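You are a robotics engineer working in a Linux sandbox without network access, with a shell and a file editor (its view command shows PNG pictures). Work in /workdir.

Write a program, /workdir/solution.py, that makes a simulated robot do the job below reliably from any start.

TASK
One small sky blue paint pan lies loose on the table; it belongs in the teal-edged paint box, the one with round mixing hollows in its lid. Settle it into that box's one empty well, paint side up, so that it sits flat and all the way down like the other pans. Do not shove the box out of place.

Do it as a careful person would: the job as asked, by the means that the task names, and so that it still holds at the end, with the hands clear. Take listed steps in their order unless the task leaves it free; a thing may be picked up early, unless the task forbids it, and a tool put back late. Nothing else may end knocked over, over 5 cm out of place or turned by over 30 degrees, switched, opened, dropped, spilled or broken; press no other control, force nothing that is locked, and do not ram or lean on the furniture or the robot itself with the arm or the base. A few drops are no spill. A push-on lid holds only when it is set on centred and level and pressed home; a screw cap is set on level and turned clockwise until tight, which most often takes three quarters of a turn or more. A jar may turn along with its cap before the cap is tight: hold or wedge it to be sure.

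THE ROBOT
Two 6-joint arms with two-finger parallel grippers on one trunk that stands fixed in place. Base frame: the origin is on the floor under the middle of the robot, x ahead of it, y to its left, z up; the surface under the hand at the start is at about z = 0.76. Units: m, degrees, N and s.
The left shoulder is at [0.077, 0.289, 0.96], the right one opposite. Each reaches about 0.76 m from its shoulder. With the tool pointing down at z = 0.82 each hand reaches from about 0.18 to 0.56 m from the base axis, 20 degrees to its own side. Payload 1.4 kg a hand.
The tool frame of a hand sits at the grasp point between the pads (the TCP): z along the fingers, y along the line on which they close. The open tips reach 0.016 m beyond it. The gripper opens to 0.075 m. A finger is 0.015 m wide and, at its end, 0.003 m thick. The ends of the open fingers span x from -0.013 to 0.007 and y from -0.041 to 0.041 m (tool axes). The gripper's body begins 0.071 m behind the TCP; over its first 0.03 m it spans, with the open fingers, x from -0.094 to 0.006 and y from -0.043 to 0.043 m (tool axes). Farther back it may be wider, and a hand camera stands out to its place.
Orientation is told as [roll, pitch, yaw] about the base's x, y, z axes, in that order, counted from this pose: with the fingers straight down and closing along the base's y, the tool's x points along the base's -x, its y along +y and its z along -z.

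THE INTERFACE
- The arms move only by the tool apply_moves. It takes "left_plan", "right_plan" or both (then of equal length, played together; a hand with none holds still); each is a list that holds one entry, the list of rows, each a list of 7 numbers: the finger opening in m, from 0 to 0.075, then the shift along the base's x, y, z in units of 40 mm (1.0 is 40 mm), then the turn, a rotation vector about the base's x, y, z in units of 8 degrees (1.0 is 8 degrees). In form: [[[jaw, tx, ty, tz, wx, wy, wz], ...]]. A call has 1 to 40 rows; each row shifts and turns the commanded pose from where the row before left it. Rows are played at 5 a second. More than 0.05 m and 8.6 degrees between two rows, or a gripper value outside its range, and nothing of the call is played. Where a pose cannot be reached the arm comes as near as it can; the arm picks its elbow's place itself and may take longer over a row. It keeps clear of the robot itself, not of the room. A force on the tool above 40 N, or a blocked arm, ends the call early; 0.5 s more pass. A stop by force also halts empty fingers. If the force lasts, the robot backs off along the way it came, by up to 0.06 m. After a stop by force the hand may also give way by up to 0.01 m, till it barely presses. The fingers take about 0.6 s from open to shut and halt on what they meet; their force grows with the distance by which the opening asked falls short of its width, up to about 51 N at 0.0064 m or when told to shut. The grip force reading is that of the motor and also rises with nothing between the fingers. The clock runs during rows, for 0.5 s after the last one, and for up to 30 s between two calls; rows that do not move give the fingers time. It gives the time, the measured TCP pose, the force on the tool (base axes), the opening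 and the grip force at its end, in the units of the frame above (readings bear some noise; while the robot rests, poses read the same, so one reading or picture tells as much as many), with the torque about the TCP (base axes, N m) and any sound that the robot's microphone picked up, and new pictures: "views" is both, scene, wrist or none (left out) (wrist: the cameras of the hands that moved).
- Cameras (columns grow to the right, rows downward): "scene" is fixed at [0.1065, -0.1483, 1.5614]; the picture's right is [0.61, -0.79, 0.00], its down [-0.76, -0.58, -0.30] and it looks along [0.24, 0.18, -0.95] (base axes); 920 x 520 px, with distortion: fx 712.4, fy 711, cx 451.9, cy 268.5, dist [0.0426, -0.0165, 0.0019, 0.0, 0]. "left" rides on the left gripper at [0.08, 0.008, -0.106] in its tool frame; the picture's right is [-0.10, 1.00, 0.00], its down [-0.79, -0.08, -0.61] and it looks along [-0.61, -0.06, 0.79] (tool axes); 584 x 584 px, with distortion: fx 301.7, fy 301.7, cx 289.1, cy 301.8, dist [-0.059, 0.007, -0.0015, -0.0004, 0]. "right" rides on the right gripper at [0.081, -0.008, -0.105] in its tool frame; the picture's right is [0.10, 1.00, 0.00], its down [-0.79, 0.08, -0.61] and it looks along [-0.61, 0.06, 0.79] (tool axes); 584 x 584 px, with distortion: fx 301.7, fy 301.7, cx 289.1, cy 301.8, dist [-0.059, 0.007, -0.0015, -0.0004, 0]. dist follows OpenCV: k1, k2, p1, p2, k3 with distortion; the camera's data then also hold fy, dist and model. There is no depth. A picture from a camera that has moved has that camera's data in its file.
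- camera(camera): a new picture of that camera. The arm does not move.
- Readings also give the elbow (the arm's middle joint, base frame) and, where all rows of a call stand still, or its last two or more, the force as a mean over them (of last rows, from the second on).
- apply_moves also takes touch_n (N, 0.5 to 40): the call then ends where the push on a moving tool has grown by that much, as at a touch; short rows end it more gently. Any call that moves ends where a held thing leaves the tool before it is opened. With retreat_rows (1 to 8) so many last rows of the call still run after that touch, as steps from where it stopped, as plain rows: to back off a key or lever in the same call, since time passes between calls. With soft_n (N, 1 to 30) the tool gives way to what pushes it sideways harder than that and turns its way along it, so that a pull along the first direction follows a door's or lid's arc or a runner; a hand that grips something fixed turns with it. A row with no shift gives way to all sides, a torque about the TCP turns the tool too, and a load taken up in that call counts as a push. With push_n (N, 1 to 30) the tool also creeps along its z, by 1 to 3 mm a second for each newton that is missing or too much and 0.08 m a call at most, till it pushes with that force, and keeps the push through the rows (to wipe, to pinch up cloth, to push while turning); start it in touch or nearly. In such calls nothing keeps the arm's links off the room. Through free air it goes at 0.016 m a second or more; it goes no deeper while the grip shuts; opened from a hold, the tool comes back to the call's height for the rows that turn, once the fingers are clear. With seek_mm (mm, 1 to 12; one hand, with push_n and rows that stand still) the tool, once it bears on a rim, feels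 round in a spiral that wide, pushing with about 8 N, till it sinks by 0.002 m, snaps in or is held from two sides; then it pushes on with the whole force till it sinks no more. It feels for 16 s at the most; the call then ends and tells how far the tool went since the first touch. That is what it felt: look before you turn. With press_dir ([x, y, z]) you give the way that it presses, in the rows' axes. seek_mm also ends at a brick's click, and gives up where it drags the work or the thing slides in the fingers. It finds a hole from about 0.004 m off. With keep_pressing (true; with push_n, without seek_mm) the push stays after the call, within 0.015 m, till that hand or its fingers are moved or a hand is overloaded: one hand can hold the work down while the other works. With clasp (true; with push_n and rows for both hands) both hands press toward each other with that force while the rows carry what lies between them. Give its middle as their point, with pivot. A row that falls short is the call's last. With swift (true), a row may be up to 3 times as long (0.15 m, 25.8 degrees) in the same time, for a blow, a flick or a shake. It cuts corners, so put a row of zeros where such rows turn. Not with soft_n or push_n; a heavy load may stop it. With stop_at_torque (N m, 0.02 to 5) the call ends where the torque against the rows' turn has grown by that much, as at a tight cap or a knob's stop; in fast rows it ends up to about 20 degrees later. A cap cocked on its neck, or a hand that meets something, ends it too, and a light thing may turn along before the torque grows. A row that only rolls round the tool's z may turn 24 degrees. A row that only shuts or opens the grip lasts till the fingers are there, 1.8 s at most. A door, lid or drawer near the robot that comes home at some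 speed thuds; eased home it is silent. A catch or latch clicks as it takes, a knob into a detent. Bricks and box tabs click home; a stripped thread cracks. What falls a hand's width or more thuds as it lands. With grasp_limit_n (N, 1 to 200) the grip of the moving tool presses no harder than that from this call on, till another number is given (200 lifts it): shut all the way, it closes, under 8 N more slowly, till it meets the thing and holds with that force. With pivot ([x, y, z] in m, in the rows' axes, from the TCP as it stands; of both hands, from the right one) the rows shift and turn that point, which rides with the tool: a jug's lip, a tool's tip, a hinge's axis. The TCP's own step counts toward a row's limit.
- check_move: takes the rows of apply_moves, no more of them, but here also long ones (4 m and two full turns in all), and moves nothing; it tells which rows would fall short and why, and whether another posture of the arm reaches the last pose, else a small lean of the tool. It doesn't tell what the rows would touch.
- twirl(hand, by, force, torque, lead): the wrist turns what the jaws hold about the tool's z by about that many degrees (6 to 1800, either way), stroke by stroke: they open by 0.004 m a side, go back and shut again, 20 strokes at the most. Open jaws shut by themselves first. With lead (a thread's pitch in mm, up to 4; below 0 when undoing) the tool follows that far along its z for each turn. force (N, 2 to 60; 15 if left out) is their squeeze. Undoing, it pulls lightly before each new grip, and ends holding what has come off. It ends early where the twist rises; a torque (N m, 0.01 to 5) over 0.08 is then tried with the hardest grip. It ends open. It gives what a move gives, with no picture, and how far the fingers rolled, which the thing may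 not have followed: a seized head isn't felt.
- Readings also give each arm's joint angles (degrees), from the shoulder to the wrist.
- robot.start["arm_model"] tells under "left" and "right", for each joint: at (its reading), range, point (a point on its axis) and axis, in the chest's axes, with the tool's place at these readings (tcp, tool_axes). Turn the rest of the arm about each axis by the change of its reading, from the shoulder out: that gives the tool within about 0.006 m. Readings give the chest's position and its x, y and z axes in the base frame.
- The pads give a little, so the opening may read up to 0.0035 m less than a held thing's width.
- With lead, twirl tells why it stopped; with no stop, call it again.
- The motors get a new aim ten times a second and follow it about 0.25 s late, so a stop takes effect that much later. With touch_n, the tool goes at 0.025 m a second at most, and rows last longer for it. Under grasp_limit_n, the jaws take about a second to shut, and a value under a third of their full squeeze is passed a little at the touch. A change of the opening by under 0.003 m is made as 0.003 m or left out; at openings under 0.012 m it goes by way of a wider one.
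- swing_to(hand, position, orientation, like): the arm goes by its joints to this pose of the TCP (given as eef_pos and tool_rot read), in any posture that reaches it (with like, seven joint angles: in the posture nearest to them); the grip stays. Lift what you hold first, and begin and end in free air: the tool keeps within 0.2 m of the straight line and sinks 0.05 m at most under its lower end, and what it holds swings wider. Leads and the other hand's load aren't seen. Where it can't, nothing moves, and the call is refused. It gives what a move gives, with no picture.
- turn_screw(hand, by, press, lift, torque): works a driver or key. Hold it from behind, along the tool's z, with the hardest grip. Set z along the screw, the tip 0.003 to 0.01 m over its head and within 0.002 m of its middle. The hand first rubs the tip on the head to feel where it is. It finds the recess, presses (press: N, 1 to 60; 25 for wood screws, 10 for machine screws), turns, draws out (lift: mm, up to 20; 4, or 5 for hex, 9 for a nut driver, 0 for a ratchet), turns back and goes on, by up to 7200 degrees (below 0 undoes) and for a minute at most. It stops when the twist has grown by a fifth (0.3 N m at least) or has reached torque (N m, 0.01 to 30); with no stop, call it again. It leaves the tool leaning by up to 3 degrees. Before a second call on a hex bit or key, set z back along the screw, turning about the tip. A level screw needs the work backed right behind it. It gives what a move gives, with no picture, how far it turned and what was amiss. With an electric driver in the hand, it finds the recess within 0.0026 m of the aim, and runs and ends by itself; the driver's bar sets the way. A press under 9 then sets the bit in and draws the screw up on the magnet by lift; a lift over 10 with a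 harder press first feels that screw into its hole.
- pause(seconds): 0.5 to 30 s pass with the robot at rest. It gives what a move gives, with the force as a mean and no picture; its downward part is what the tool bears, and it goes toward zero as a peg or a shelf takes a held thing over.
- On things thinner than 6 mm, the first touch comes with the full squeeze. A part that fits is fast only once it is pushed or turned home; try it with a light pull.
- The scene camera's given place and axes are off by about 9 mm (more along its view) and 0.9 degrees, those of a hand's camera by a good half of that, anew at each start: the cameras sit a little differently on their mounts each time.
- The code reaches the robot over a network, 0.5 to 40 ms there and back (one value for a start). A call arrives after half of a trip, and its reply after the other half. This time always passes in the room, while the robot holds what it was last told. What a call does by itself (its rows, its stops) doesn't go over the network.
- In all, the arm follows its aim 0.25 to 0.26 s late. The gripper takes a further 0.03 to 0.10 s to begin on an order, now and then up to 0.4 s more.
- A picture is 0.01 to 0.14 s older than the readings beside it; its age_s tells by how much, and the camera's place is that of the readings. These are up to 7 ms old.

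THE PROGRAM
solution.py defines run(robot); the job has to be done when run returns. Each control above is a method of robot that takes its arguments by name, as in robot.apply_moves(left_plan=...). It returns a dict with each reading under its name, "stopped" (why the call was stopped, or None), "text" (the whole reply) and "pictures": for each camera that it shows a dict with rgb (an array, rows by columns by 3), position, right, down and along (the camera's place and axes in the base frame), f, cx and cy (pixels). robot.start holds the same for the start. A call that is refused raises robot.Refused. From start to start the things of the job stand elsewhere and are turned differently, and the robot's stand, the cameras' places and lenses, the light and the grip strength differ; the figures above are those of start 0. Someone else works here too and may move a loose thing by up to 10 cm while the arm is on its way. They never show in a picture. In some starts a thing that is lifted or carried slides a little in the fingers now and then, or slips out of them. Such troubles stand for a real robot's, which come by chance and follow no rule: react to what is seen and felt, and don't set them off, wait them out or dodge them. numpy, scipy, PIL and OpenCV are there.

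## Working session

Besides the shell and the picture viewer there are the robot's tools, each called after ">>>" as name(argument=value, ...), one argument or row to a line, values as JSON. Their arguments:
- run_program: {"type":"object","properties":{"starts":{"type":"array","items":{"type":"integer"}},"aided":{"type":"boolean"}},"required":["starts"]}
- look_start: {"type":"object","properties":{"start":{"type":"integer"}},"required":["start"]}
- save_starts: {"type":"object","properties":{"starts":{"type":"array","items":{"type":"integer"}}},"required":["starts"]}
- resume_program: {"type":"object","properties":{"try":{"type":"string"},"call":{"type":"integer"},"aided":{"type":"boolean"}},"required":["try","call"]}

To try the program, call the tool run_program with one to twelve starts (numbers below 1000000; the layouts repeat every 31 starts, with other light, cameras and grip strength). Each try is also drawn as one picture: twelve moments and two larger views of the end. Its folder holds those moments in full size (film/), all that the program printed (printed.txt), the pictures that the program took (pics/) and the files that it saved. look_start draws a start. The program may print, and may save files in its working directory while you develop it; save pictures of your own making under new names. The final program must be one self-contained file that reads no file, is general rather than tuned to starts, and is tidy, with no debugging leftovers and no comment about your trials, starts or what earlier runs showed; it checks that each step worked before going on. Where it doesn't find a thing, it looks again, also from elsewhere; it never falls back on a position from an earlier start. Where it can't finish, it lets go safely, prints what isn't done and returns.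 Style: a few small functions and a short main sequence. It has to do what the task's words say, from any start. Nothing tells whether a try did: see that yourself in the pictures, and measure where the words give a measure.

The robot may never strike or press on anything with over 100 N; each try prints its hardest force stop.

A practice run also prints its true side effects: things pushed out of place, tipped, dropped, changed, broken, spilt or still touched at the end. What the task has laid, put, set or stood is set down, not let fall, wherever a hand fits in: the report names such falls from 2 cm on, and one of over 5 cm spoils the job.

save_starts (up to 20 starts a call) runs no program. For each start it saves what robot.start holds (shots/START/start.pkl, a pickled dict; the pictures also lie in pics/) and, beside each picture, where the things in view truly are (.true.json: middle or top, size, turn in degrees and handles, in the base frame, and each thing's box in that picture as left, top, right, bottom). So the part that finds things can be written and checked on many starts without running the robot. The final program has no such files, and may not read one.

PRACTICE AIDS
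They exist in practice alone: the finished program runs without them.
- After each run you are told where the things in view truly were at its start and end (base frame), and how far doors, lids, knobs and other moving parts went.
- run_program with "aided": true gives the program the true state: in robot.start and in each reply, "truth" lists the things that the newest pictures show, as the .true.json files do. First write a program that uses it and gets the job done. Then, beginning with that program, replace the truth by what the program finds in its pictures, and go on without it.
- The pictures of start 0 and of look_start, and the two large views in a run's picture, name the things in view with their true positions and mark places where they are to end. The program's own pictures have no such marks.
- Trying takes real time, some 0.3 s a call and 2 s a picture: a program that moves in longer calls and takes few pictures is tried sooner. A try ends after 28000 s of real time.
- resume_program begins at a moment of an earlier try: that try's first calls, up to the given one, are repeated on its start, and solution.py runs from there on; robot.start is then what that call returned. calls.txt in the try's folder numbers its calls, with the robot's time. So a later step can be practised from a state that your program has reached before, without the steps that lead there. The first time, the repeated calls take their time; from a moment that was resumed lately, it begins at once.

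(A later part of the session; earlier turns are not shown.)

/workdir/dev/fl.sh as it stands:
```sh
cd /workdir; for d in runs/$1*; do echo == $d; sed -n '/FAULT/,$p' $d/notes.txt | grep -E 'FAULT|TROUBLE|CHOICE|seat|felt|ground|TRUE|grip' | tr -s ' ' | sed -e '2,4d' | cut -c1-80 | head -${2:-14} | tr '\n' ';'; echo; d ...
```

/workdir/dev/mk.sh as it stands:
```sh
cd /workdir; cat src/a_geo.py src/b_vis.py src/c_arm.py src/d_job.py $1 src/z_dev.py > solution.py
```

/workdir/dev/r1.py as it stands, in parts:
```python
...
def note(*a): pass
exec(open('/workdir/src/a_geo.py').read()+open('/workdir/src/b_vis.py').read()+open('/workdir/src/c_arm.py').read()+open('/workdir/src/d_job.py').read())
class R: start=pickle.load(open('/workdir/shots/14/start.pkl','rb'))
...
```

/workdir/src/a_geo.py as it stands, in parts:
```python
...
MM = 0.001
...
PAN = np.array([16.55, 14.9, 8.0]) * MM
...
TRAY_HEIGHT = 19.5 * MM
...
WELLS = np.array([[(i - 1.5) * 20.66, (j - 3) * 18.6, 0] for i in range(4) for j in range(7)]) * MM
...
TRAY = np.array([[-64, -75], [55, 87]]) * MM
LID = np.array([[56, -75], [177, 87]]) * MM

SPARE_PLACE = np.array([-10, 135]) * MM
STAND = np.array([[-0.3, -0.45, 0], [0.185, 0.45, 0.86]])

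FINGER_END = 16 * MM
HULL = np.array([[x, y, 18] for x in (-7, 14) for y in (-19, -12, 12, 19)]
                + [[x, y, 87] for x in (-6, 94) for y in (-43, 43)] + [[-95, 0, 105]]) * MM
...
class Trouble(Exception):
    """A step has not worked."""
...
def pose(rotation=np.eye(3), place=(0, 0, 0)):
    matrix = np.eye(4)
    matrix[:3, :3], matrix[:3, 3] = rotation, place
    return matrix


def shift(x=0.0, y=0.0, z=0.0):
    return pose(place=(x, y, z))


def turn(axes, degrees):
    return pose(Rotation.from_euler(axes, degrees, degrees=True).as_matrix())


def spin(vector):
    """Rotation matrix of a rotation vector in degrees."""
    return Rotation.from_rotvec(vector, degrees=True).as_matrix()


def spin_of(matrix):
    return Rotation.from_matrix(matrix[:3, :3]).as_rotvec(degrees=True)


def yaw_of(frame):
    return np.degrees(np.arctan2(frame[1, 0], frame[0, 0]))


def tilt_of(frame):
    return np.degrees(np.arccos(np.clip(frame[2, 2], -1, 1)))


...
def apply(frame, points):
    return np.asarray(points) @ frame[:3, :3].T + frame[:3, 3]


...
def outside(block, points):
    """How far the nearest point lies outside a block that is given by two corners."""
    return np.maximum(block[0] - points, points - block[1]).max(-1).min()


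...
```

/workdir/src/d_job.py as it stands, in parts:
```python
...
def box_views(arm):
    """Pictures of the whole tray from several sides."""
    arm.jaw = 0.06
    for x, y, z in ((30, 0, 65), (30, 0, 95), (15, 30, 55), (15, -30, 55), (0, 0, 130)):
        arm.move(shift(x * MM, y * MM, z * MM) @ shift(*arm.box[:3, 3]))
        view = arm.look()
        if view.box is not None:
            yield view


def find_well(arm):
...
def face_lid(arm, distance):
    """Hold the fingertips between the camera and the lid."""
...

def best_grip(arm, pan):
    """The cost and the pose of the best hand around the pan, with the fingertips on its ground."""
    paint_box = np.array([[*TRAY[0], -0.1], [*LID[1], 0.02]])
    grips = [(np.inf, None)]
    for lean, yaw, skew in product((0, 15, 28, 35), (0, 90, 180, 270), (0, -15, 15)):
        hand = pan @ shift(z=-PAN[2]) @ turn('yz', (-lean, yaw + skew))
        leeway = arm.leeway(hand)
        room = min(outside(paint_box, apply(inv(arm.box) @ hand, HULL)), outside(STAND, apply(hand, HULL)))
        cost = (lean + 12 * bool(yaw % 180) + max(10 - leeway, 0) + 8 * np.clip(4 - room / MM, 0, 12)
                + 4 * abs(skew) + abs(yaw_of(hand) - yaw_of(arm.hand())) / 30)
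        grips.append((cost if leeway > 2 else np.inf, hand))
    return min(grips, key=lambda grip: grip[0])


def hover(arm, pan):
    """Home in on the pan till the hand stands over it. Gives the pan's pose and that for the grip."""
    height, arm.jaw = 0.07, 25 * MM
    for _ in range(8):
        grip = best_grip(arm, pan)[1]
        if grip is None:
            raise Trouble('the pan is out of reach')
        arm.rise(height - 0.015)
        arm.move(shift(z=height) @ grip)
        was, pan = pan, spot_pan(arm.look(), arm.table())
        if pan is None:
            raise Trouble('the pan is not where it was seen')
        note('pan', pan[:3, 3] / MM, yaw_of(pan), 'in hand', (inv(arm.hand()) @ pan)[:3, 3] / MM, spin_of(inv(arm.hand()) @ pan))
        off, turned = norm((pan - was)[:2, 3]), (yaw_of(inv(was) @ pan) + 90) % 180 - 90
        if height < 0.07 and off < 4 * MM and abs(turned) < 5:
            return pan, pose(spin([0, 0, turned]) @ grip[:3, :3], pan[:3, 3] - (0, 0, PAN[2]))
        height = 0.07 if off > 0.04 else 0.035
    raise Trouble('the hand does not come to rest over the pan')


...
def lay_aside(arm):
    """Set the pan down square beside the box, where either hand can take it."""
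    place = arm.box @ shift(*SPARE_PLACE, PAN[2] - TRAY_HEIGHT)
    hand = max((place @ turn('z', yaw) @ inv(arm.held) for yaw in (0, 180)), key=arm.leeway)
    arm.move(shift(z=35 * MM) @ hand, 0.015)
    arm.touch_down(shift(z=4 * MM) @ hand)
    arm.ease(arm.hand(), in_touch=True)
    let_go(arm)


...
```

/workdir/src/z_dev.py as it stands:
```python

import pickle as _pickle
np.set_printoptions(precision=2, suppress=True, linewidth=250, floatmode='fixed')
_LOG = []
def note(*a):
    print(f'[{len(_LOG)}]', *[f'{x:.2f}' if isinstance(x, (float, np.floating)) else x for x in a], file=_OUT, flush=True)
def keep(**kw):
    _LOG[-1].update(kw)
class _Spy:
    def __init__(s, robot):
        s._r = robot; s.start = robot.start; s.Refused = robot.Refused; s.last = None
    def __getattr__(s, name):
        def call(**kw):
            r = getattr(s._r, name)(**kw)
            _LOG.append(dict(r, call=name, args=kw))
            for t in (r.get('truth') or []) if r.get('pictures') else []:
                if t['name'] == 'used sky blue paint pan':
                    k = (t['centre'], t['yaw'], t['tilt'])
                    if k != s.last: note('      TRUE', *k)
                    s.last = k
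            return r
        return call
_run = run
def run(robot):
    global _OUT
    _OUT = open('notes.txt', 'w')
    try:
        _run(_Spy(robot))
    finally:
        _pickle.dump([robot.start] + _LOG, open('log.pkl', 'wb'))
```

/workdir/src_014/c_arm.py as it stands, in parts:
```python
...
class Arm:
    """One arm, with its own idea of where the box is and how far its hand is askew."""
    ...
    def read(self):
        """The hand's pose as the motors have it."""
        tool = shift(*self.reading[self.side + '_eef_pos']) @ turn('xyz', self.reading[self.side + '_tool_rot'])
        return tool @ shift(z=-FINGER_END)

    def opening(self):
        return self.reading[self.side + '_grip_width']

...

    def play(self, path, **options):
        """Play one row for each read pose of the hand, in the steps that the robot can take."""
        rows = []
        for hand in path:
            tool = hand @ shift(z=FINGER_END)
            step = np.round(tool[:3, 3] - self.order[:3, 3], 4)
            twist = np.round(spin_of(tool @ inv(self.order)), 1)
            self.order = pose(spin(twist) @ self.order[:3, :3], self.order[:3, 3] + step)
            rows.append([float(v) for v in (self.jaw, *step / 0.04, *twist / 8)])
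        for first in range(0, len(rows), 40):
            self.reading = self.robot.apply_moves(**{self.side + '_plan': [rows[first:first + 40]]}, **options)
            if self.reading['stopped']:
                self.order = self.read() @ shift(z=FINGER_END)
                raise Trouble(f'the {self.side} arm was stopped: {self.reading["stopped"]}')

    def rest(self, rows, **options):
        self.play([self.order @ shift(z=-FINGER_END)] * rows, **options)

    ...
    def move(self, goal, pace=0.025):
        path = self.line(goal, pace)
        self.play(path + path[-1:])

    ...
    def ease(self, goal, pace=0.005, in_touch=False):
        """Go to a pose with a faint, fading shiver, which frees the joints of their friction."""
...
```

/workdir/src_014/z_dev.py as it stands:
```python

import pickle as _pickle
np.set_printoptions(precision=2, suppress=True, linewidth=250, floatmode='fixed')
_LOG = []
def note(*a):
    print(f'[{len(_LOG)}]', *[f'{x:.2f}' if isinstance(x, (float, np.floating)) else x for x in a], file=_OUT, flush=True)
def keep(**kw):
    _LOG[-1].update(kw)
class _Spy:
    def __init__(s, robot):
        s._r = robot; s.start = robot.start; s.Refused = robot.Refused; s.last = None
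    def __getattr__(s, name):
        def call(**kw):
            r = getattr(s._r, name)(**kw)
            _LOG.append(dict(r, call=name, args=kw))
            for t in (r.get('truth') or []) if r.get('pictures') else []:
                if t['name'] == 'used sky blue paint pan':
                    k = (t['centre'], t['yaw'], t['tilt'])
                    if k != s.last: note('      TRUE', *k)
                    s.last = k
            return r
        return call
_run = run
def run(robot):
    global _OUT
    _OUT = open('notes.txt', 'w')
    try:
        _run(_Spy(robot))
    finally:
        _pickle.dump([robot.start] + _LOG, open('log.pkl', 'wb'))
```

>>> run_program(
  starts=[6,8,10,17,20,22,28],
  aided=true,
)

```text
start 6: the program ran to its end; ended at 254 s after 112 calls; force stops 0; side effects: none; picture: runs/016_start6/film.png
truly, at the start (base frame, m): used sky blue paint pan middle [0.292, -0.024, 0.764], turned 60.0 degrees; sky blue well of the used paint box top [0.296, -0.149, 0.771], turned -90.0 degrees; used scarlet paint pan middle [0.316, -0.223, 0.775], turned -90.0 degrees; used violet paint pan middle [0.316, -0.242, 0.775], turned -90.0 degrees; used coral paint pan middle [0.337, -0.223, 0.775], turned -90.0 degrees; used apricot paint pan middle [0.337, -0.242, 0.775], turned -90.0 degrees; used cobalt paint pan middle [0.296, -0.223, 0.775], turned -90.0 degrees; used deep green paint pan middle [0.296, -0.242, 0.775], turned -90.0 degrees; used brick red paint pan middle [0.316, -0.205, 0.775], turned -90.0 degrees; used ochre paint pan middle [0.337, -0.205, 0.775], turned -90.0 degrees; used mint green paint pan middle [0.296, -0.205, 0.775], turned -90.0 degrees; used slate paint pan middle [0.275, -0.223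, 0.775], turned -90.0 degrees; used crimson paint pan middle [0.316, -0.186, 0.775], turned -90.0 degrees; used black paint pan middle [0.275, -0.242, 0.775], turned -90.0 degrees; used orange paint pan middle [0.337, -0.186, 0.775], turned -90.0 degrees; used turquoise paint pan middle [0.296, -0.186, 0.775], turned -90.0 degrees
truly, at the end (base frame, m): used sky blue paint pan middle [0.294, -0.149, 0.775], turned -90.0 degrees; sky blue well of the used paint box top [0.294, -0.149, 0.771], turned -90.0 degrees; used black paint pan middle [0.274, -0.242, 0.775], turned -90.0 degrees; used deep green paint pan middle [0.295, -0.242, 0.775], turned -90.0 degrees; used violet paint pan middle [0.316, -0.242, 0.775], turned -90.0 degrees; used slate paint pan middle [0.274, -0.224, 0.775], turned -90.0 degrees; used cobalt paint pan middle [0.295, -0.224, 0.775], turned -90.0 degrees; used apricot paint pan middle [0.336, -0.242, 0.775], turned -90.0 degrees; used scarlet paint pan middle [0.315, -0.224, 0.775], turned -90.0 degrees; used sepia paint pan middle [0.274, -0.205, 0.775], turned -90.0 degrees; used coral paint pan middle [0.336, -0.223, 0.775], turned -90.0 degrees; used mint green paint pan middle [0.295, -0.205, 0.775], turned -90.0 degrees; used brick red paint pan middle [0.315, -0.205, 0.775], turned -90.0 degrees; used ochre paint pan middle [0.336, -0.205, 0.775], turned -90.0 degrees; used olive paint pan middle [0.274, -0.187, 0.775], turned -90.0 degrees; used turquoise paint pan middle [0.295, -0.186, 0.775], turned -90.0 degrees
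truly, parts that move: used paint box lid turns from 0 (shut) to 185 (open) degrees: 183.9 at the start, 183.9 to 183.9 on the way, 183.9 at the end
The pan sits flush in its well.

start 8: the program ran to its end; ended at 251 s after 112 calls; force stops 0; side effects: none; picture: runs/016_start8/film.png
truly, at the start (base frame, m): used sky blue paint pan middle [0.418, -0.008, 0.764], turned 164.0 degrees; sky blue well of the used paint box top [0.296, -0.099, 0.771], turned -90.0 degrees; used apricot paint pan middle [0.337, -0.192, 0.775], turned -90.0 degrees; used violet paint pan middle [0.316, -0.192, 0.775], turned -90.0 degrees; used deep green paint pan middle [0.296, -0.192, 0.775], turned -90.0 degrees; used coral paint pan middle [0.337, -0.173, 0.775], turned -90.0 degrees; used scarlet paint pan middle [0.316, -0.173, 0.775], turned -90.0 degrees; used cobalt paint pan middle [0.296, -0.173, 0.775], turned -90.0 degrees; used black paint pan middle [0.275, -0.192, 0.775], turned -90.0 degrees; used ochre paint pan middle [0.337, -0.155, 0.775], turned -90.0 degrees; used brick red paint pan middle [0.316, -0.155, 0.775], turned -90.0 degrees; used slate paint pan middle [0.275, -0.173, 0.775], turned -90.0 degrees; used mint green paint pan middle [0.296, -0.155, 0.775], turned -90.0 degrees; used sepia paint pan middle [0.275, -0.155, 0.775], turned -90.0 degrees; used orange paint pan middle [0.337, -0.136, 0.775], turned -90.0 degrees; used crimson paint pan middle [0.316, -0.136, 0.775], turned -90.0 degrees
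truly, at the end (base frame, m): used sky blue paint pan middle [0.294, -0.098, 0.775], turned 91.0 degrees; sky blue well of the used paint box top [0.294, -0.099, 0.771], turned -89.0 degrees; used black paint pan middle [0.274, -0.192, 0.775], turned -89.0 degrees; used deep green paint pan middle [0.295, -0.192, 0.775], turned -89.0 degrees; used violet paint pan middle [0.316, -0.192, 0.775], turned -89.0 degrees; used apricot paint pan middle [0.336, -0.192, 0.775], turned -90.0 degrees; used slate paint pan middle [0.274, -0.173, 0.775], turned -89.0 degrees; used cobalt paint pan middle [0.295, -0.173, 0.775], turned -89.0 degrees; used scarlet paint pan middle [0.316, -0.173, 0.775], turned -89.0 degrees; used coral paint pan middle [0.336, -0.173, 0.775], turned -90.0 degrees; used sepia paint pan middle [0.274, -0.155, 0.775], turned -89.0 degrees; used mint green paint pan middle [0.295, -0.155, 0.775], turned -90.0 degrees; used brick red paint pan middle [0.316, -0.154, 0.775], turned -89.0 degrees; used ochre paint pan middle [0.336, -0.154, 0.775], turned -89.0 degrees; used olive paint pan middle [0.274, -0.136, 0.775], turned -90.0 degrees; used turquoise paint pan middle [0.295, -0.136, 0.775], turned -89.0 degrees
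truly, parts that move: used paint box lid turns from 0 (shut) to 185 (open) degrees: 183.9 at the start, 183.9 to 183.9 on the way, 183.9 at the end
The pan sits flush in its well.

start 10: the program ran to its end; ended at 246 s after 105 calls; force stops 0; side effects: none; picture: runs/016_start10/film.png
truly, at the start (base frame, m): used sky blue paint pan middle [0.308, 0.062, 0.764], turned 11.0 degrees; sky blue well of the used paint box top [0.296, -0.049, 0.771], turned -90.0 degrees; used apricot paint pan middle [0.337, -0.142, 0.775], turned -90.0 degrees; used violet paint pan middle [0.316, -0.142, 0.775], turned -90.0 degrees; used coral paint pan middle [0.337, -0.123, 0.775], turned -90.0 degrees; used scarlet paint pan middle [0.316, -0.123, 0.775], turned -90.0 degrees; used deep green paint pan middle [0.296, -0.142, 0.775], turned -90.0 degrees; used ochre paint pan middle [0.337, -0.105, 0.775], turned -90.0 degrees; used cobalt paint pan middle [0.296, -0.123, 0.775], turned -90.0 degrees; used brick red paint pan middle [0.316, -0.105, 0.775], turned -90.0 degrees; used black paint pan middle [0.275, -0.142, 0.775], turned -90.0 degrees; used mint green paint pan middle [0.296, -0.105, 0.775], turned -90.0 degrees; used slate paint pan middle [0.275, -0.123, 0.775], turned -90.0 degrees; used orange paint pan middle [0.337, -0.086, 0.775], turned -90.0 degrees; used crimson paint pan middle [0.316, -0.086, 0.775], turned -90.0 degrees; used sepia paint pan middle [0.275, -0.105, 0.775], turned -90.0 degrees
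truly, at the end (base frame, m): used sky blue paint pan middle [0.295, -0.048, 0.775], turned -90.0 degrees; sky blue well of the used paint box top [0.295, -0.049, 0.771], turned -90.0 degrees; eraser middle [0.3, -0.5, 0.766], turned 90.0 degrees; used black paint pan middle [0.275, -0.142, 0.775], turned -90.0 degrees; used deep green paint pan middle [0.295, -0.142, 0.775], turned -90.0 degrees; used violet paint pan middle [0.316, -0.142, 0.775], turned -90.0 degrees; used apricot paint pan middle [0.337, -0.142, 0.775], turned -90.0 degrees; used slate paint pan middle [0.275, -0.123, 0.775], turned -90.0 degrees; used cobalt paint pan middle [0.295, -0.123, 0.775], turned -90.0 degrees; used scarlet paint pan middle [0.316, -0.123, 0.775], turned -90.0 degrees; mixing saucer middle [0.475, -0.29, 0.77], turned 90.0 degrees; used coral paint pan middle [0.337, -0.123, 0.775], turned -90.0 degrees; used sepia paint pan middle [0.275, -0.105, 0.775], turned -90.0 degrees; used mint green paint pan middle [0.295, -0.105, 0.775], turned -90.0 degrees; used brick red paint pan middle [0.316, -0.105, 0.775], turned -90.0 degrees; used ochre paint pan middle [0.337, -0.105, 0.775], turned -90.0 degrees
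truly, parts that move: used paint box lid turns from 0 (shut) to 185 (open) degrees: 183.9 at the start, 183.9 to 183.9 on the way, 183.9 at the end
The pan sits flush in its well.

start 17: the program ran to its end; ended at 244 s after 105 calls; force stops 0; side effects: none; picture: runs/016_start17/film.png
truly, at the start (base frame, m): used sky blue paint pan middle [0.352, 0.033, 0.764], turned 169.0 degrees; sky blue well of the used paint box top [0.296, -0.099, 0.771], turned -90.0 degrees; used brick red paint pan middle [0.316, -0.155, 0.775], turned -90.0 degrees; used crimson paint pan middle [0.316, -0.136, 0.775], turned -90.0 degrees; used mint green paint pan middle [0.296, -0.155, 0.775], turned -90.0 degrees; used turquoise paint pan middle [0.296, -0.136, 0.775], turned -90.0 degrees; used scarlet paint pan middle [0.316, -0.173, 0.775], turned -90.0 degrees; used cobalt paint pan middle [0.296, -0.173, 0.775], turned -90.0 degrees; used ochre paint pan middle [0.337, -0.155, 0.775], turned -90.0 degrees; used magenta paint pan middle [0.316, -0.118, 0.775], turned -90.0 degrees; used orange paint pan middle [0.337, -0.136, 0.775], turned -90.0 degrees; used indigo paint pan middle [0.296, -0.118, 0.775], turned -90.0 degrees; used sepia paint pan middle [0.275, -0.155, 0.775], turned -90.0 degrees; used olive paint pan middle [0.275, -0.136, 0.775], turned -90.0 degrees; used coral paint pan middle [0.337, -0.173, 0.775], turned -90.0 degrees; used lemon yellow paint pan middle [0.337, -0.118, 0.775], turned -90.0 degrees
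truly, at the end (base frame, m): used sky blue paint pan middle [0.295, -0.098, 0.775], turned 90.0 degrees; sky blue well of the used paint box top [0.295, -0.099, 0.771], turned -90.0 degrees; used black paint pan middle [0.275, -0.192, 0.775], turned -90.0 degrees; used deep green paint pan middle [0.295, -0.192, 0.775], turned -90.0 degrees; used violet paint pan middle [0.316, -0.192, 0.775], turned -90.0 degrees; used apricot paint pan middle [0.337, -0.192, 0.775], turned -90.0 degrees; used slate paint pan middle [0.275, -0.173, 0.775], turned -90.0 degrees; used cobalt paint pan middle [0.295, -0.173, 0.775], turned -90.0 degrees; used scarlet paint pan middle [0.316, -0.173, 0.775], turned -90.0 degrees; used coral paint pan middle [0.337, -0.173, 0.775], turned -90.0 degrees; used sepia paint pan middle [0.275, -0.155, 0.775], turned -90.0 degrees; used mint green paint pan middle [0.295, -0.155, 0.775], turned -90.0 degrees; used brick red paint pan middle [0.316, -0.155, 0.775], turned -90.0 degrees; used ochre paint pan middle [0.337, -0.155, 0.775], turned -90.0 degrees; used olive paint pan middle [0.275, -0.136, 0.775], turned -90.0 degrees; used turquoise paint pan middle [0.295, -0.136, 0.775], turned -90.0 degrees
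truly, parts that move: used paint box lid turns from 0 (shut) to 185 (open) degrees: 183.9 at the start, 183.9 to 183.9 on the way, 183.9 at the end
The pan sits flush in its well.

start 20: the program ran to its end; ended at 249 s after 106 calls; force stops 0; side effects: none; picture: runs/016_start20/film.png
truly, at the start (base frame, m): used sky blue paint pan middle [0.35, -0.022, 0.764], turned -157.0 degrees; sky blue well of the used paint box top [0.296, -0.099, 0.771], turned -90.0 degrees; used violet paint pan middle [0.316, -0.192, 0.775], turned -90.0 degrees; used apricot paint pan middle [0.337, -0.192, 0.775], turned -90.0 degrees; used sienna paint pan middle [0.275, -0.08, 0.775], turned -90.0 degrees; used deep green paint pan middle [0.296, -0.192, 0.775], turned -90.0 degrees; used teal paint pan middle [0.296, -0.08, 0.775], turned -90.0 degrees; used scarlet paint pan middle [0.316, -0.173, 0.775], turned -90.0 degrees; used coral paint pan middle [0.337, -0.173, 0.775], turned -90.0 degrees; used black paint pan middle [0.275, -0.192, 0.775], turned -90.0 degrees; used rose red paint pan middle [0.316, -0.08, 0.775], turned -90.0 degrees; used cobalt paint pan middle [0.296, -0.173, 0.775], turned -90.0 degrees; used slate paint pan middle [0.275, -0.173, 0.775], turned -90.0 degrees; used brick red paint pan middle [0.316, -0.155, 0.775], turned -90.0 degrees; used ochre paint pan middle [0.337, -0.155, 0.775], turned -90.0 degrees; used sand paint pan middle [0.337, -0.08, 0.775], turned -90.0 degrees
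truly, at the end (base frame, m): used sky blue paint pan middle [0.295, -0.099, 0.775], turned -90.0 degrees; sky blue well of the used paint box top [0.295, -0.1, 0.771], turned -90.0 degrees; used black paint pan middle [0.274, -0.192, 0.775], turned -90.0 degrees; used deep green paint pan middle [0.295, -0.192, 0.775], turned -90.0 degrees; used violet paint pan middle [0.316, -0.192, 0.775], turned -90.0 degrees; used apricot paint pan middle [0.337, -0.192, 0.775], turned -90.0 degrees; used slate paint pan middle [0.274, -0.174, 0.775], turned -90.0 degrees; used cobalt paint pan middle [0.295, -0.174, 0.775], turned -90.0 degrees; used scarlet paint pan middle [0.316, -0.174, 0.775], turned -90.0 degrees; used coral paint pan middle [0.337, -0.174, 0.775], turned -90.0 degrees; used sepia paint pan middle [0.274, -0.155, 0.775], turned -90.0 degrees; used mint green paint pan middle [0.295, -0.155, 0.775], turned -90.0 degrees; used brick red paint pan middle [0.316, -0.155, 0.775], turned -90.0 degrees; used ochre paint pan middle [0.337, -0.155, 0.775], turned -90.0 degrees; used olive paint pan middle [0.274, -0.137, 0.775], turned -90.0 degrees; used turquoise paint pan middle [0.295, -0.137, 0.775], turned -90.0 degrees
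truly, parts that move: used paint box lid turns from 0 (shut) to 185 (open) degrees: 183.9 at the start, 183.9 to 183.9 on the way, 183.9 at the end
The pan sits flush in its well.

start 22: the program ran to its end; ended at 340 s after 141 calls; force stops 0; side effects: none; picture: runs/016_start22/film.png
truly, at the start (base frame, m): used sky blue paint pan middle [0.334, 0.033, 0.764], turned 94.0 degrees; sky blue well of the used paint box top [0.296, -0.099, 0.771], turned -90.0 degrees; used apricot paint pan middle [0.337, -0.192, 0.775], turned -90.0 degrees; used violet paint pan middle [0.316, -0.192, 0.775], turned -90.0 degrees; used coral paint pan middle [0.337, -0.173, 0.775], turned -90.0 degrees; used scarlet paint pan middle [0.316, -0.173, 0.775], turned -90.0 degrees; used deep green paint pan middle [0.296, -0.192, 0.775], turned -90.0 degrees; used ochre paint pan middle [0.337, -0.155, 0.775], turned -90.0 degrees; used cobalt paint pan middle [0.296, -0.173, 0.775], turned -90.0 degrees; used brick red paint pan middle [0.316, -0.155, 0.775], turned -90.0 degrees; used mint green paint pan middle [0.296, -0.155, 0.775], turned -90.0 degrees; used black paint pan middle [0.275, -0.192, 0.775], turned -90.0 degrees; used orange paint pan middle [0.337, -0.136, 0.775], turned -90.0 degrees; used crimson paint pan middle [0.316, -0.136, 0.775], turned -90.0 degrees; used slate paint pan middle [0.275, -0.173, 0.775], turned -90.0 degrees; used turquoise paint pan middle [0.296, -0.136, 0.775], turned -90.0 degrees
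truly, at the end (base frame, m): used sky blue paint pan middle [0.296, -0.097, 0.775], turned 90.0 degrees; sky blue well of the used paint box top [0.296, -0.098, 0.771], turned -90.0 degrees; used black paint pan middle [0.275, -0.191, 0.775], turned -90.0 degrees; used deep green paint pan middle [0.295, -0.191, 0.775], turned -90.0 degrees; used violet paint pan middle [0.316, -0.191, 0.775], turned -90.0 degrees; used apricot paint pan middle [0.337, -0.191, 0.775], turned -90.0 degrees; used slate paint pan middle [0.275, -0.173, 0.775], turned -90.0 degrees; used cobalt paint pan middle [0.295, -0.173, 0.775], turned -90.0 degrees; used scarlet paint pan middle [0.316, -0.173, 0.775], turned -90.0 degrees; used coral paint pan middle [0.337, -0.173, 0.775], turned -90.0 degrees; used sepia paint pan middle [0.275, -0.154, 0.775], turned -90.0 degrees; used mint green paint pan middle [0.295, -0.154, 0.775], turned -90.0 degrees; used brick red paint pan middle [0.316, -0.154, 0.775], turned -90.0 degrees; used ochre paint pan middle [0.337, -0.154, 0.775], turned -90.0 degrees; used olive paint pan middle [0.275, -0.136, 0.775], turned -90.0 degrees; used turquoise paint pan middle [0.295, -0.136, 0.775], turned -90.0 degrees
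truly, parts that move: used paint box lid turns from 0 (shut) to 185 (open) degrees: 183.9 at the start, 183.9 to 183.9 on the way, 183.9 at the end
The pan sits flush in its well.

start 28: the program ran to its end; ended at 273 s after 123 calls; force stops 0; side effects: none; picture: runs/016_start28/film.png
truly, at the start (base frame, m): used sky blue paint pan middle [0.281, 0.085, 0.764], turned -28.0 degrees; sky blue well of the used paint box top [0.296, -0.099, 0.771], turned -90.0 degrees; used cobalt paint pan middle [0.296, -0.173, 0.775], turned -90.0 degrees; used slate paint pan middle [0.275, -0.173, 0.775], turned -90.0 degrees; used mint green paint pan middle [0.296, -0.155, 0.775], turned -90.0 degrees; used deep green paint pan middle [0.296, -0.192, 0.775], turned -90.0 degrees; used sepia paint pan middle [0.275, -0.155, 0.775], turned -90.0 degrees; used scarlet paint pan middle [0.316, -0.173, 0.775], turned -90.0 degrees; used black paint pan middle [0.275, -0.192, 0.775], turned -90.0 degrees; used brick red paint pan middle [0.316, -0.155, 0.775], turned -90.0 degrees; used violet paint pan middle [0.316, -0.192, 0.775], turned -90.0 degrees; used turquoise paint pan middle [0.296, -0.136, 0.775], turned -90.0 degrees; used olive paint pan middle [0.275, -0.136, 0.775], turned -90.0 degrees; used crimson paint pan middle [0.316, -0.136, 0.775], turned -90.0 degrees; used coral paint pan middle [0.337, -0.173, 0.775], turned -90.0 degrees; used ochre paint pan middle [0.337, -0.155, 0.775], turned -90.0 degrees
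truly, at the end (base frame, m): used sky blue paint pan middle [0.295, -0.099, 0.775], turned -89.0 degrees; sky blue well of the used paint box top [0.295, -0.099, 0.771], turned -90.0 degrees; used black paint pan middle [0.275, -0.192, 0.775], turned -90.0 degrees; used deep green paint pan middle [0.295, -0.192, 0.775], turned -90.0 degrees; used violet paint pan middle [0.316, -0.192, 0.775], turned -90.0 degrees; used apricot paint pan middle [0.337, -0.192, 0.775], turned -90.0 degrees; used slate paint pan middle [0.275, -0.174, 0.775], turned -90.0 degrees; used cobalt paint pan middle [0.295, -0.174, 0.775], turned -90.0 degrees; used scarlet paint pan middle [0.316, -0.174, 0.775], turned -90.0 degrees; used coral paint pan middle [0.337, -0.174, 0.775], turned -90.0 degrees; used sepia paint pan middle [0.275, -0.155, 0.775], turned -90.0 degrees; used mint green paint pan middle [0.295, -0.155, 0.775], turned -90.0 degrees; used brick red paint pan middle [0.316, -0.155, 0.775], turned -90.0 degrees; used ochre paint pan middle [0.337, -0.155, 0.775], turned -90.0 degrees; used olive paint pan middle [0.275, -0.137, 0.775], turned -90.0 degrees; used turquoise paint pan middle [0.295, -0.136, 0.775], turned -90.0 degrees
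truly, parts that move: used paint box lid turns from 0 (shut) to 185 (open) degrees: 183.9 at the start, 183.9 to 184 on the way, 184 at the end
The pan sits flush in its well.
```

```bash
cd /workdir && bash dev/fl.sh 016
```

```text
== runs/016_start10
[28] FAULT (-2.5, -2.5, 0, 1);[41] TRUE [0.29, -0.054, 0.784] -89.00 0;[41] seat [-4.01 -3.28 0.00] 2.20 [16.86 15.53];[46] ground error -0.86;[48] grip 14.90 16.20;[60] TRUE [0.294, 0.05, 0.764] -90.00 0;[61] CHOICE right right 0.0 left 0.0;[69] ground error -0.81;[74] grip 14.50 16.50;[77] TRUE [0.294, -0.05, 0.799] -90.00 5;[79] TRUE [0.296, -0.048, 0.789] -90.00 6;[81] TRUE [0.297, -0.048, 0.784] -90.00 6;[83] TRUE [0.296, -0.049, 0.784] -90.00 6;[85] TRUE [0.295, -0.05, 0.782] -90.00 6;
== runs/016_start17
[27] FAULT (0, 0, 18, 1);[40] TRUE [0.294, -0.098, 0.784] 108.00 0;[40] seat [-0.13 2.90 0.00] 18.43 [17.27 16.22];[45] ground error -0.96;[48] grip 14.40 16.30;[60] TRUE [0.298, -0.001, 0.764] 90.00 0;[61] CHOICE right right 0.0 left 0.0;[69] ground error -0.97;[71] grip 14.40 15.70;[74] TRUE [0.293, -0.094, 0.793] 91.00 5;[76] TRUE [0.296, -0.097, 0.788] 91.00 6;[78] TRUE [0.297, -0.097, 0.784] 91.00 6;[80] TRUE [0.296, -0.098, 0.784] 91.00 6;[82] TRUE [0.296, -0.099, 0.784] 91.00 6;
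== runs/016_start20
[28] FAULT (-3, 0, 0, 1);[41] TRUE [0.291, -0.099, 0.784] -90.00 0;[41] seat [-2.37 3.45 0.00] 0.00 [16.80 16.50];[46] ground error -0.83;[50] grip 14.80 16.10;[62] TRUE [0.298, -0.001, 0.764] -90.00 0;[63] CHOICE right right 0.0 left 0.0;[71] ground error -0.23;[73] grip 14.80 16.20;[76] TRUE [0.291, -0.097, 0.795] -90.00 5;[78] TRUE [0.295, -0.098, 0.789] -90.00 6;[80] TRUE [0.297, -0.098, 0.784] -90.00 6;[82] TRUE [0.296, -0.099, 0.784] -90.00 6;[84] TRUE [0.295, -0.1, 0.783] -90.00 6;
== runs/016_start22
[29] FAULT (0, -37, 0, 1);[42] TRUE [0.296, -0.136, 0.783] 90.00 0;[42] seat [ 1.69 -36.79 0.00] 1.74 [16.53 15.17];[47] ground error -1.44;[49] grip 14.80 16.70;[61] TRUE [0.297, -0.001, 0.764] 89.00 0;[62] CHOICE right right 0.0 left 0.0;[70] ground error -0.17;[73] grip 14.60 17.40;[75] TROUBLE the right arm was stopped: stopped in row 7 (right hand): the held ;[79] TRUE [0.291, -0.063, 0.784] 55.00 0;[79] seat [-2.91 38.92 0.00] -34.29 [16.51 15.64];[84] ground error 1.61;[86] grip 14.60 16.20;
== runs/016_start28
[32] FAULT (0, -3, 0, 1);[45] TRUE [0.293, -0.103, 0.784] -89.00 0;[45] seat [-1.17 -2.70 0.00] 0.00 [16.80 15.60];[50] ground error -1.54;[53] grip 14.80 15.90;[65] TRUE [0.299, -0.004, 0.764] -90.00 0;[66] CHOICE right right 0.0 left 0.0;[71] TRUE [0.351, 0.033, 0.764] -89.00 0;[71] TROUBLE the pan is not where it was seen;[76] CHOICE right right 0.0 left 0.0;[85] ground error -2.02;[88] grip 14.40 15.90;[91] TRUE [0.296, -0.1, 0.795] -90.00 5;[93] TRUE [0.298, -0.099, 0.789] -90.00 6;
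== runs/016_start6
[26] FAULT (0, 3, 0, 1);[39] TRUE [0.296, -0.148, 0.779] 90.00 37;[39] seat [ 0.63 -0.00 0.00] 0.00 [15.60 13.80];[46] felt [1.58 0.37 5.79];[49] seat [ 0.63 -0.30 0.00] 0.00 [15.60 13.80];[54] ground error -0.76;[56] grip 16.00 16.50;[67] TRUE [0.304, -0.043, 0.764] 0.00 0;[68] CHOICE right right 3.0 left 3.0;[77] ground error -2.18;[79] grip 14.60 16.40;[82] TRUE [0.293, -0.149, 0.797] -89.00 5;[84] TRUE [0.296, -0.149, 0.789] -89.00 6;[86] TRUE [0.296, -0.148, 0.784] -89.00 6;
== runs/016_start8
[27] FAULT (3.5, 0.8, 0, 1);[40] TRUE [0.297, -0.099, 0.779] 92.00 36;[40] seat [0.15 0.66 0.00] 8.43 [16.00 14.12];[47] TRUE [0.296, -0.099, 0.779] 90.00 32;[47] felt [1.27 1.62 6.67];[50] seat [-0.69 0.55 0.00] 3.81 [15.45 14.53];[55] ground error -0.77;[57] grip 14.80 19.80;[68] TRUE [0.303, 0.002, 0.764] 90.00 0;[69] CHOICE right right 0.0 left 0.1;[77] ground error -0.72;[79] grip 14.60 19.10;[82] TRUE [0.291, -0.096, 0.796] 91.00 5;[84] TRUE [0.296, -0.099, 0.788] 91.00 6;
```

```bash
cd /workdir && python3 - <<'EOF'
s=open('src/c_arm.py').read()
a=s.index('    def play');b=s.index('    def rest')
s=s[:a]+'''    def play(self, path, **options):
        """Play one row for each read pose of the hand, in the steps that the robot can take."""
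        for first in range(0, len(path), 40):
            order, rows = self.order, []
            for hand in path[first:first + 40]:
                tool = hand @ shift(z=FINGER_END)
                step = np.round(tool[:3, 3] - order[:3, 3], 4)
                twist = np.round(spin_of(tool @ inv(order)), 1)
                order = pose(spin(twist) @ order[:3, :3], order[:3, 3] + step)
                rows.append([float(v) for v in (self.jaw, *step / 0.04, *twist / 8)])
            self.reading, self.order = self.robot.apply_moves(**{self.side + '_plan': [rows]}, **options), order
            if self.reading['stopped']:
                self.order = self.read() @ shift(z=FINGER_END)
                raise Trouble(f'the {self.side} arm was stopped: {self.reading["stopped"]}')

'''+s[b:]
open('src/c_arm.py','w').write(s)
s=open('src/d_job.py').read()
a=s.index('def best_grip');b=s.index('def hover(')
s=s[:a]+'''def awkwardness(arm, hand):
    """A cost for a pose that strains the joints, comes close to the box or the stand, or is far round."""
    leeway = arm.leeway(hand)
    to_box = outside(BOX, apply(inv(arm.box) @ hand, HULL)) / MM
    to_stand = outside(STAND, apply(hand, HULL)) / MM
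    cost = max(10 - leeway, 0) + 8 * np.clip(4 - to_box, 0, 12) + 8 * max(4 - to_stand, 0)
    return cost + abs(yaw_of(hand) - yaw_of(arm.hand())) / 30 if leeway > 2 else np.inf


def best_grip(arm, pan):
    """The cost and the pose of the best hand around the pan, with the fingertips on its ground."""
    grips = [(np.inf, None)]
    for lean, yaw, skew in product((0, 15, 28, 35), (0, 90, 180, 270), (0, -15, 15)):
        hand = pan @ shift(z=-PAN[2]) @ turn('yz', (-lean, yaw + skew))
        grips.append((awkwardness(arm, hand) + lean + 12 * bool(yaw % 180) + 4 * abs(skew), hand))
    return min(grips, key=lambda grip: grip[0])


'''+s[b:]
s=s.replace("""    place = arm.box @ shift(*SPARE_PLACE, PAN[2] - TRAY_HEIGHT)
    hand = max((place @ turn('z', yaw) @ inv(arm.held) for yaw in (0, 180)), key=arm.leeway)
""","""    hands = [arm.box @ shift(*place, PAN[2] - TRAY_HEIGHT) @ turn('z', yaw) @ inv(arm.held)
             for place, yaw in product(SPARE_PLACES, (0, 180))]
    hand = min(hands, key=lambda hand: awkwardness(arm, hand))
""")
s=s.replace("""    if view.box is not None:
        off = shift(*-WELLS[well]) @ inv(arm.box) @ arm.hand() @ arm.held @ shift(z=-PAN[2])
        note('  held', arm.held[:3, 3] / MM, (far + near) / MM, 'OFF', off[:3, 3] / MM, spin_of(off), arm.opening() / MM)
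""","""    note('  held', arm.held[:3, 3] / MM, (far + near) / MM, 'OFF', (o := shift(*-WELLS[well]) @ inv(arm.box) @ arm.hand() @ arm.held @ shift(z=-PAN[2]))[:3, 3] / MM, spin_of(o), arm.opening() / MM)
""")
open('src/d_job.py','w').write(s)
s=open('src/a_geo.py').read()
s=s.replace("SPARE_PLACE = np.array([-10, 135]) * MM\n","BOX = np.array([[*TRAY[0], -0.1], [*LID[1], 0.02]])\nSPARE_PLACES = np.array([[-10, 135], [30, 135], [70, 135]]) * MM\n")
open('src/a_geo.py','w').write(s)
EOF
cat > dev/r3.py <<'EOF'
from r1 import *
for bx,by in ((.306,-.086),(.306,-.186),(.356,-.186),(.356,-.086)):
  for arm in arms:
    arm.box=shift(bx,by,.7795);o=[]
    for yz in (0,90):
      for lean in (0,15,28,35):
        held=shift(0,0,.004)@turn('zy',(yz,lean))
        hands=[arm.box@shift(*p,PAN[2]-TRAY_HEIGHT)@turn('z',y)@inv(held) for p,y in product(SPARE_PLACES,(0,180))]
        h=min(hands,key=lambda h:awkwardness(arm,h));o.append('%.0f@%.0f/%.0f'%(awkwardness(arm,h),h[0,3]*1000,yaw_of(h)))
    M=[];arm.move=lambda p:M.append('%.0f/%.0f'%(arm.leeway(p),tilt_of(p)))
    for d in (.14,.05): face_lid(arm,d)
    print(bx,by,arm.side,*o,'lid',*M)
EOF
cd dev; python3 r3.py; python3 r2.py | sed -n 7,14p
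cat > /tmp/exp.py <<'EOF'

def run(robot):
    arm = Arm(robot, 'right')
    a = shift(0.35, -0.25, 0.95)
    arm.move(a); arm.rest(3); print(arm.hand()[:3, 3] / MM)
    try:
        arm.move(shift(0.72, -0.25, 0.95)); print(arm.reading['text'][:400])
    except Trouble as t:
        print(t)
    print(arm.hand()[:3, 3] / MM)
    arm.move(a); arm.rest(3); print(arm.hand()[:3, 3] / MM, spin_of(arm.hand()))
EOF
bash /workdir/dev/mk.sh /tmp/exp.py
```

```text
0.306 -0.086 right 0@296/0 0@337/0 0@338/0 0@338/0 3@296/90 3@296/90 3@296/90 61@296/90 lid 21/0 22/0
0.306 -0.086 left 0@296/0 0@337/0 0@338/0 0@338/0 3@296/-90 3@296/-90 3@296/-90 3@296/-90 lid 20/10 14/10
0.306 -0.186 right 0@296/0 0@337/0 0@338/0 0@338/0 3@296/90 3@296/90 3@296/90 61@296/90 lid 25/0 27/0
0.306 -0.186 left 0@296/0 0@337/0 0@338/0 0@338/0 3@296/-90 3@296/-90 3@296/-90 3@296/-90 lid 19/20 9/20
0.356 -0.186 right 0@346/0 0@347/0 0@348/0 0@348/0 3@346/90 3@346/90 3@346/90 61@346/90 lid 21/0 22/0
0.356 -0.186 left 0@346/0 0@347/0 0@348/0 0@348/0 3@346/-90 3@346/-90 3@346/-90 3@346/-90 lid 14/20 14/30
0.356 -0.086 right 0@346/0 0@347/0 0@348/0 0@348/0 3@346/90 3@346/90 3@346/90 61@346/90 lid 15/0 16/0
0.356 -0.086 left 0@346/0 0@347/0 0@348/0 0@348/0 3@346/-90 3@346/-90 3@346/-90 3@346/-90 lid 15/10 4/10
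0.2	0.28	L  0/ 0/   0	L 48/ 0/  15	R100/35/ 120	L137/ 0/  45	L120/ 0/ -15	L 60/ 0/ -15
0.2	0.15	R  0/ 0/   0	R 48/ 0/  15	L 69/15/-150	R 77/35/ 135	R 52/35/ 150	R 46/28/ 165
0.2	0	R  0/ 0/   0	R 48/ 0/  15	L 40/35/-150	L 65/35/-135	R 52/35/ 150	R 47/28/ 165
0.19	-0.06	R 48/ 0/   0	L 81/35/-165	L116/35/-150	R141/ 0/  45	R140/28/ 150	R114/28/ 165
0.22	-0.1	R  0/ 0/   0	R  1/ 0/  15	R  1/ 0/  30	R 31/ 0/  45	R 13/ 0/ -30	R 12/ 0/ -15
0.25	-0.15	R  0/ 0/   0	R  1/ 0/  15	R  1/ 0/  30	R  2/ 0/  45	R  2/ 0/  60	R  2/ 0/  75
0.56	-0.1	R 16/15/   0	R 16/15/  15	R 16/15/  30	R 17/15/  45	R 19/15/  60	R 21/15/  75
0.45	-0.085	R 15/ 0/  90	R 29/ 0/ 105	R 53/35/ -60	R 69/ 0/  45	R 46/ 0/  60	R 16/ 0/  75
```

>>> run_program(
  starts=[0],
  aided=true,
)

```text
start 0: the program ran to its end; ended at 9 s after 5 calls; force stops 0; side effects: none; picture: runs/017_start0/film.png
truly, at the start (base frame, m): used sky blue paint pan middle [0.366, -0.015, 0.764], turned -172.0 degrees; sky blue well of the used paint box top [0.346, -0.099, 0.771], turned -90.0 degrees; used sepia paint pan middle [0.325, -0.155, 0.775], turned -90.0 degrees; used slate paint pan middle [0.325, -0.173, 0.775], turned -90.0 degrees; used olive paint pan middle [0.325, -0.136, 0.775], turned -90.0 degrees; used black paint pan middle [0.325, -0.192, 0.775], turned -90.0 degrees; used mint green paint pan middle [0.346, -0.155, 0.775], turned -90.0 degrees; used cobalt paint pan middle [0.346, -0.173, 0.775], turned -90.0 degrees; used umber paint pan middle [0.325, -0.118, 0.775], turned -90.0 degrees; used turquoise paint pan middle [0.346, -0.136, 0.775], turned -90.0 degrees; used deep green paint pan middle [0.346, -0.192, 0.775], turned -90.0 degrees; used indigo paint pan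 middle [0.346, -0.118, 0.775], turned -90.0 degrees; used brick red paint pan middle [0.366, -0.155, 0.775], turned -90.0 degrees; used scarlet paint pan middle [0.366, -0.173, 0.775], turned -90.0 degrees; used sap green paint pan middle [0.325, -0.099, 0.775], turned -90.0 degrees; used crimson paint pan middle [0.366, -0.136, 0.775], turned -90.0 degrees
truly, at the end (base frame, m): used sky blue paint pan middle [0.366, -0.015, 0.764], turned -172.0 degrees; sky blue well of the used paint box top [0.346, -0.099, 0.771], turned -90.0 degrees; used sienna paint pan middle [0.325, -0.08, 0.775], turned -90.0 degrees; used teal paint pan middle [0.346, -0.08, 0.775], turned -90.0 degrees; used rose red paint pan middle [0.366, -0.08, 0.775], turned -90.0 degrees; used sand paint pan middle [0.387, -0.08, 0.775], turned -90.0 degrees; used black paint pan middle [0.325, -0.192, 0.775], turned -90.0 degrees; used sap green paint pan middle [0.325, -0.099, 0.775], turned -90.0 degrees; used slate paint pan middle [0.325, -0.173, 0.775], turned -90.0 degrees; used vermilion paint pan middle [0.366, -0.099, 0.775], turned -90.0 degrees; used deep yellow paint pan middle [0.387, -0.099, 0.775], turned -90.0 degrees; used sepia paint pan middle [0.325, -0.155, 0.775], turned -90.0 degrees; used deep green paint pan middle [0.346, -0.192, 0.775], turned -90.0 degrees; used umber paint pan middle [0.325, -0.118, 0.775], turned -90.0 degrees; used indigo paint pan middle [0.346, -0.118, 0.775], turned -90.0 degrees; used olive paint pan middle [0.325, -0.136, 0.775], turned -90.0 degrees
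truly, parts that move: used paint box lid turns from 0 (shut) to 185 (open) degrees: 183.9 at the start, 183.9 to 183.9 on the way, 183.9 at the end
[ 350.18 -251.16  954.50]
time: 4.6
left_eef_pos: [0.3215, 0.095, 0.9633]
left_tool_rot: [-0.2, -0.6, -0.2]
left_ft_force: [-0.7, -0.1, 0.2]
left_torque: [0.03, -0.02, 0.01]
left_grip_width: 0.0751
left_grip_force: 0.1
left_joint angles: [34.0, 20.7, 0.0, 83.8, 75.0, 90.2, 33.8]
left_elbow: [0.1539, 0.2371, 1.207]
right_eef_pos: [0.4826, -0.2475, 0.9602]
right_tool_rot: [0.3, -5.4, -0.1]
right_ft_force: [-12.2, -1.3, -7.1]
[ 484.11 -247.42  944.27]
[ 136.31 -251.60  950.80] [-0.00 -0.40 -0.10]
```

```bash
cd /workdir && python3 - <<'EOF'
import pickle,glob,re,collections
L=pickle.load(open('runs/017_start0/log.pkl','rb'))
print(L[3]['text'][400:]);print({k:v for k,v in L[3].items() if k not in('text','args','truth') and not k.startswith(('left','right','chest'))})
C=collections.Counter()
for d in glob.glob('runs/01[46]*'):
    L=pickle.load(open(d+'/log.pkl','rb'))
    for e in L[1:]:
        for l in e['text'].split('\n'):
            if not re.match('left_|right_|chest|time',l): C[re.sub(r'[-\d.]+','#',l)[:200]]+=1
for k,v in C.most_common(20): print(v,k)
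EOF
```

```text
right_torque: [0.05, -0.71, -0.04]
right_grip_width: 0.0751
right_grip_force: 0.0
right_joint angles: [6.5, 42.9, 0.0, 49.5, 82.3, 90.4, 6.6]
right_elbow: [0.258, -0.2769, 1.1539]
right hand out of reach, approached as far as the arm can: row 5 (row 5: joint 4 at its end (1 is at the shoulder); short by 0.011 m and 0.0 degrees)
right joints allow a turn about the tool's z of: [110.0, -130.0]
chest position: [-0.0, -0.0, 0.9599]
chest axes: [[1.0, 0.0, 0.0], [0.0, 1.0, 0.0], [0.0, 0.0, 1.0]]
{'stopped': None, 'time': 4.6, 'pictures': {}, 'call': 'apply_moves'}
1394 right joints allow a turn about the tool's z of: [#, #]
204 left joints allow a turn about the tool's z of: [#, #]
7 taken
1 stopped in row # (left hand): the held thing left the tool; the commanded pose is now the measured one
1 stopped in row # (right hand): the held thing left the tool; the commanded pose is now the measured one
```

```bash
cd /workdir && python3 - <<'EOF'
import pickle,glob,re,collections
for d in glob.glob('runs/01[357]*'):
    L=pickle.load(open(d+'/log.pkl','rb'))
    for k,e in enumerate(L[1:]):
        for l in e['text'].split('\n'):
            if 'reach' in l or 'short' in l: print(d,k+1,l)
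EOF
cat > /tmp/exp.py <<'EOF'

def run(robot):
    arm = Arm(robot, 'right')
    a = shift(0.35, -0.25, 0.95)
    def tell(s):
        print(s, arm.reading['time'], arm.hand()[:3, 3] / MM, spin_of(arm.hand()), arm.reading['right_joint angles'][4], *[l[:190] for l in arm.reading['text'].split('\n') if 'row' in l])
    def raw(*rows):
        arm.reading = robot.apply_moves(right_plan=[[[0.075, *r, 0, 0, 0] for r in rows]])
    arm.move(a); arm.ease(a); tell('a')
    raw(*[(0.5, 0, 0)] * 10, (0, 0, 0), (0, 0, 0)); tell('out')
    raw(*[(-0.5, 0, 0)] * 5); tell('back 100'); arm.ease(a); tell('eased')
    raw(*[(0.1, 0, 0)] * 36, (0, 0, 0)); tell('out slow')
    raw(*[(-0.5, 0, 0)] * 5); tell('back 100'); arm.ease(a); tell('eased')
    arm.reading = robot.swing_to(hand='right', position=[0.35, -0.25, 0.966], orientation=[0, 0, 0], like=arm.reading['right_joint angles']); tell('swing'); arm.ease(a); tell('eased')
    print(arm.sag)
EOF
bash /workdir/dev/mk.sh /tmp/exp.py
```

```text
runs/013_start14 28 right hand out of reach, approached as far as the arm can: row 2 (row 2: the arm can't take that pose from this posture; short by 0.011 m and 0.0 degrees)
runs/017_start0 3 right hand out of reach, approached as far as the arm can: row 5 (row 5: joint 4 at its end (1 is at the shoulder); short by 0.011 m and 0.0 degrees)
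runs/017_start0 4 right hand out of reach, approached as far as the arm can: row 14 (row 14: the arm would meet the robot's body; short by 0.018 m and 0.0 degrees)
```

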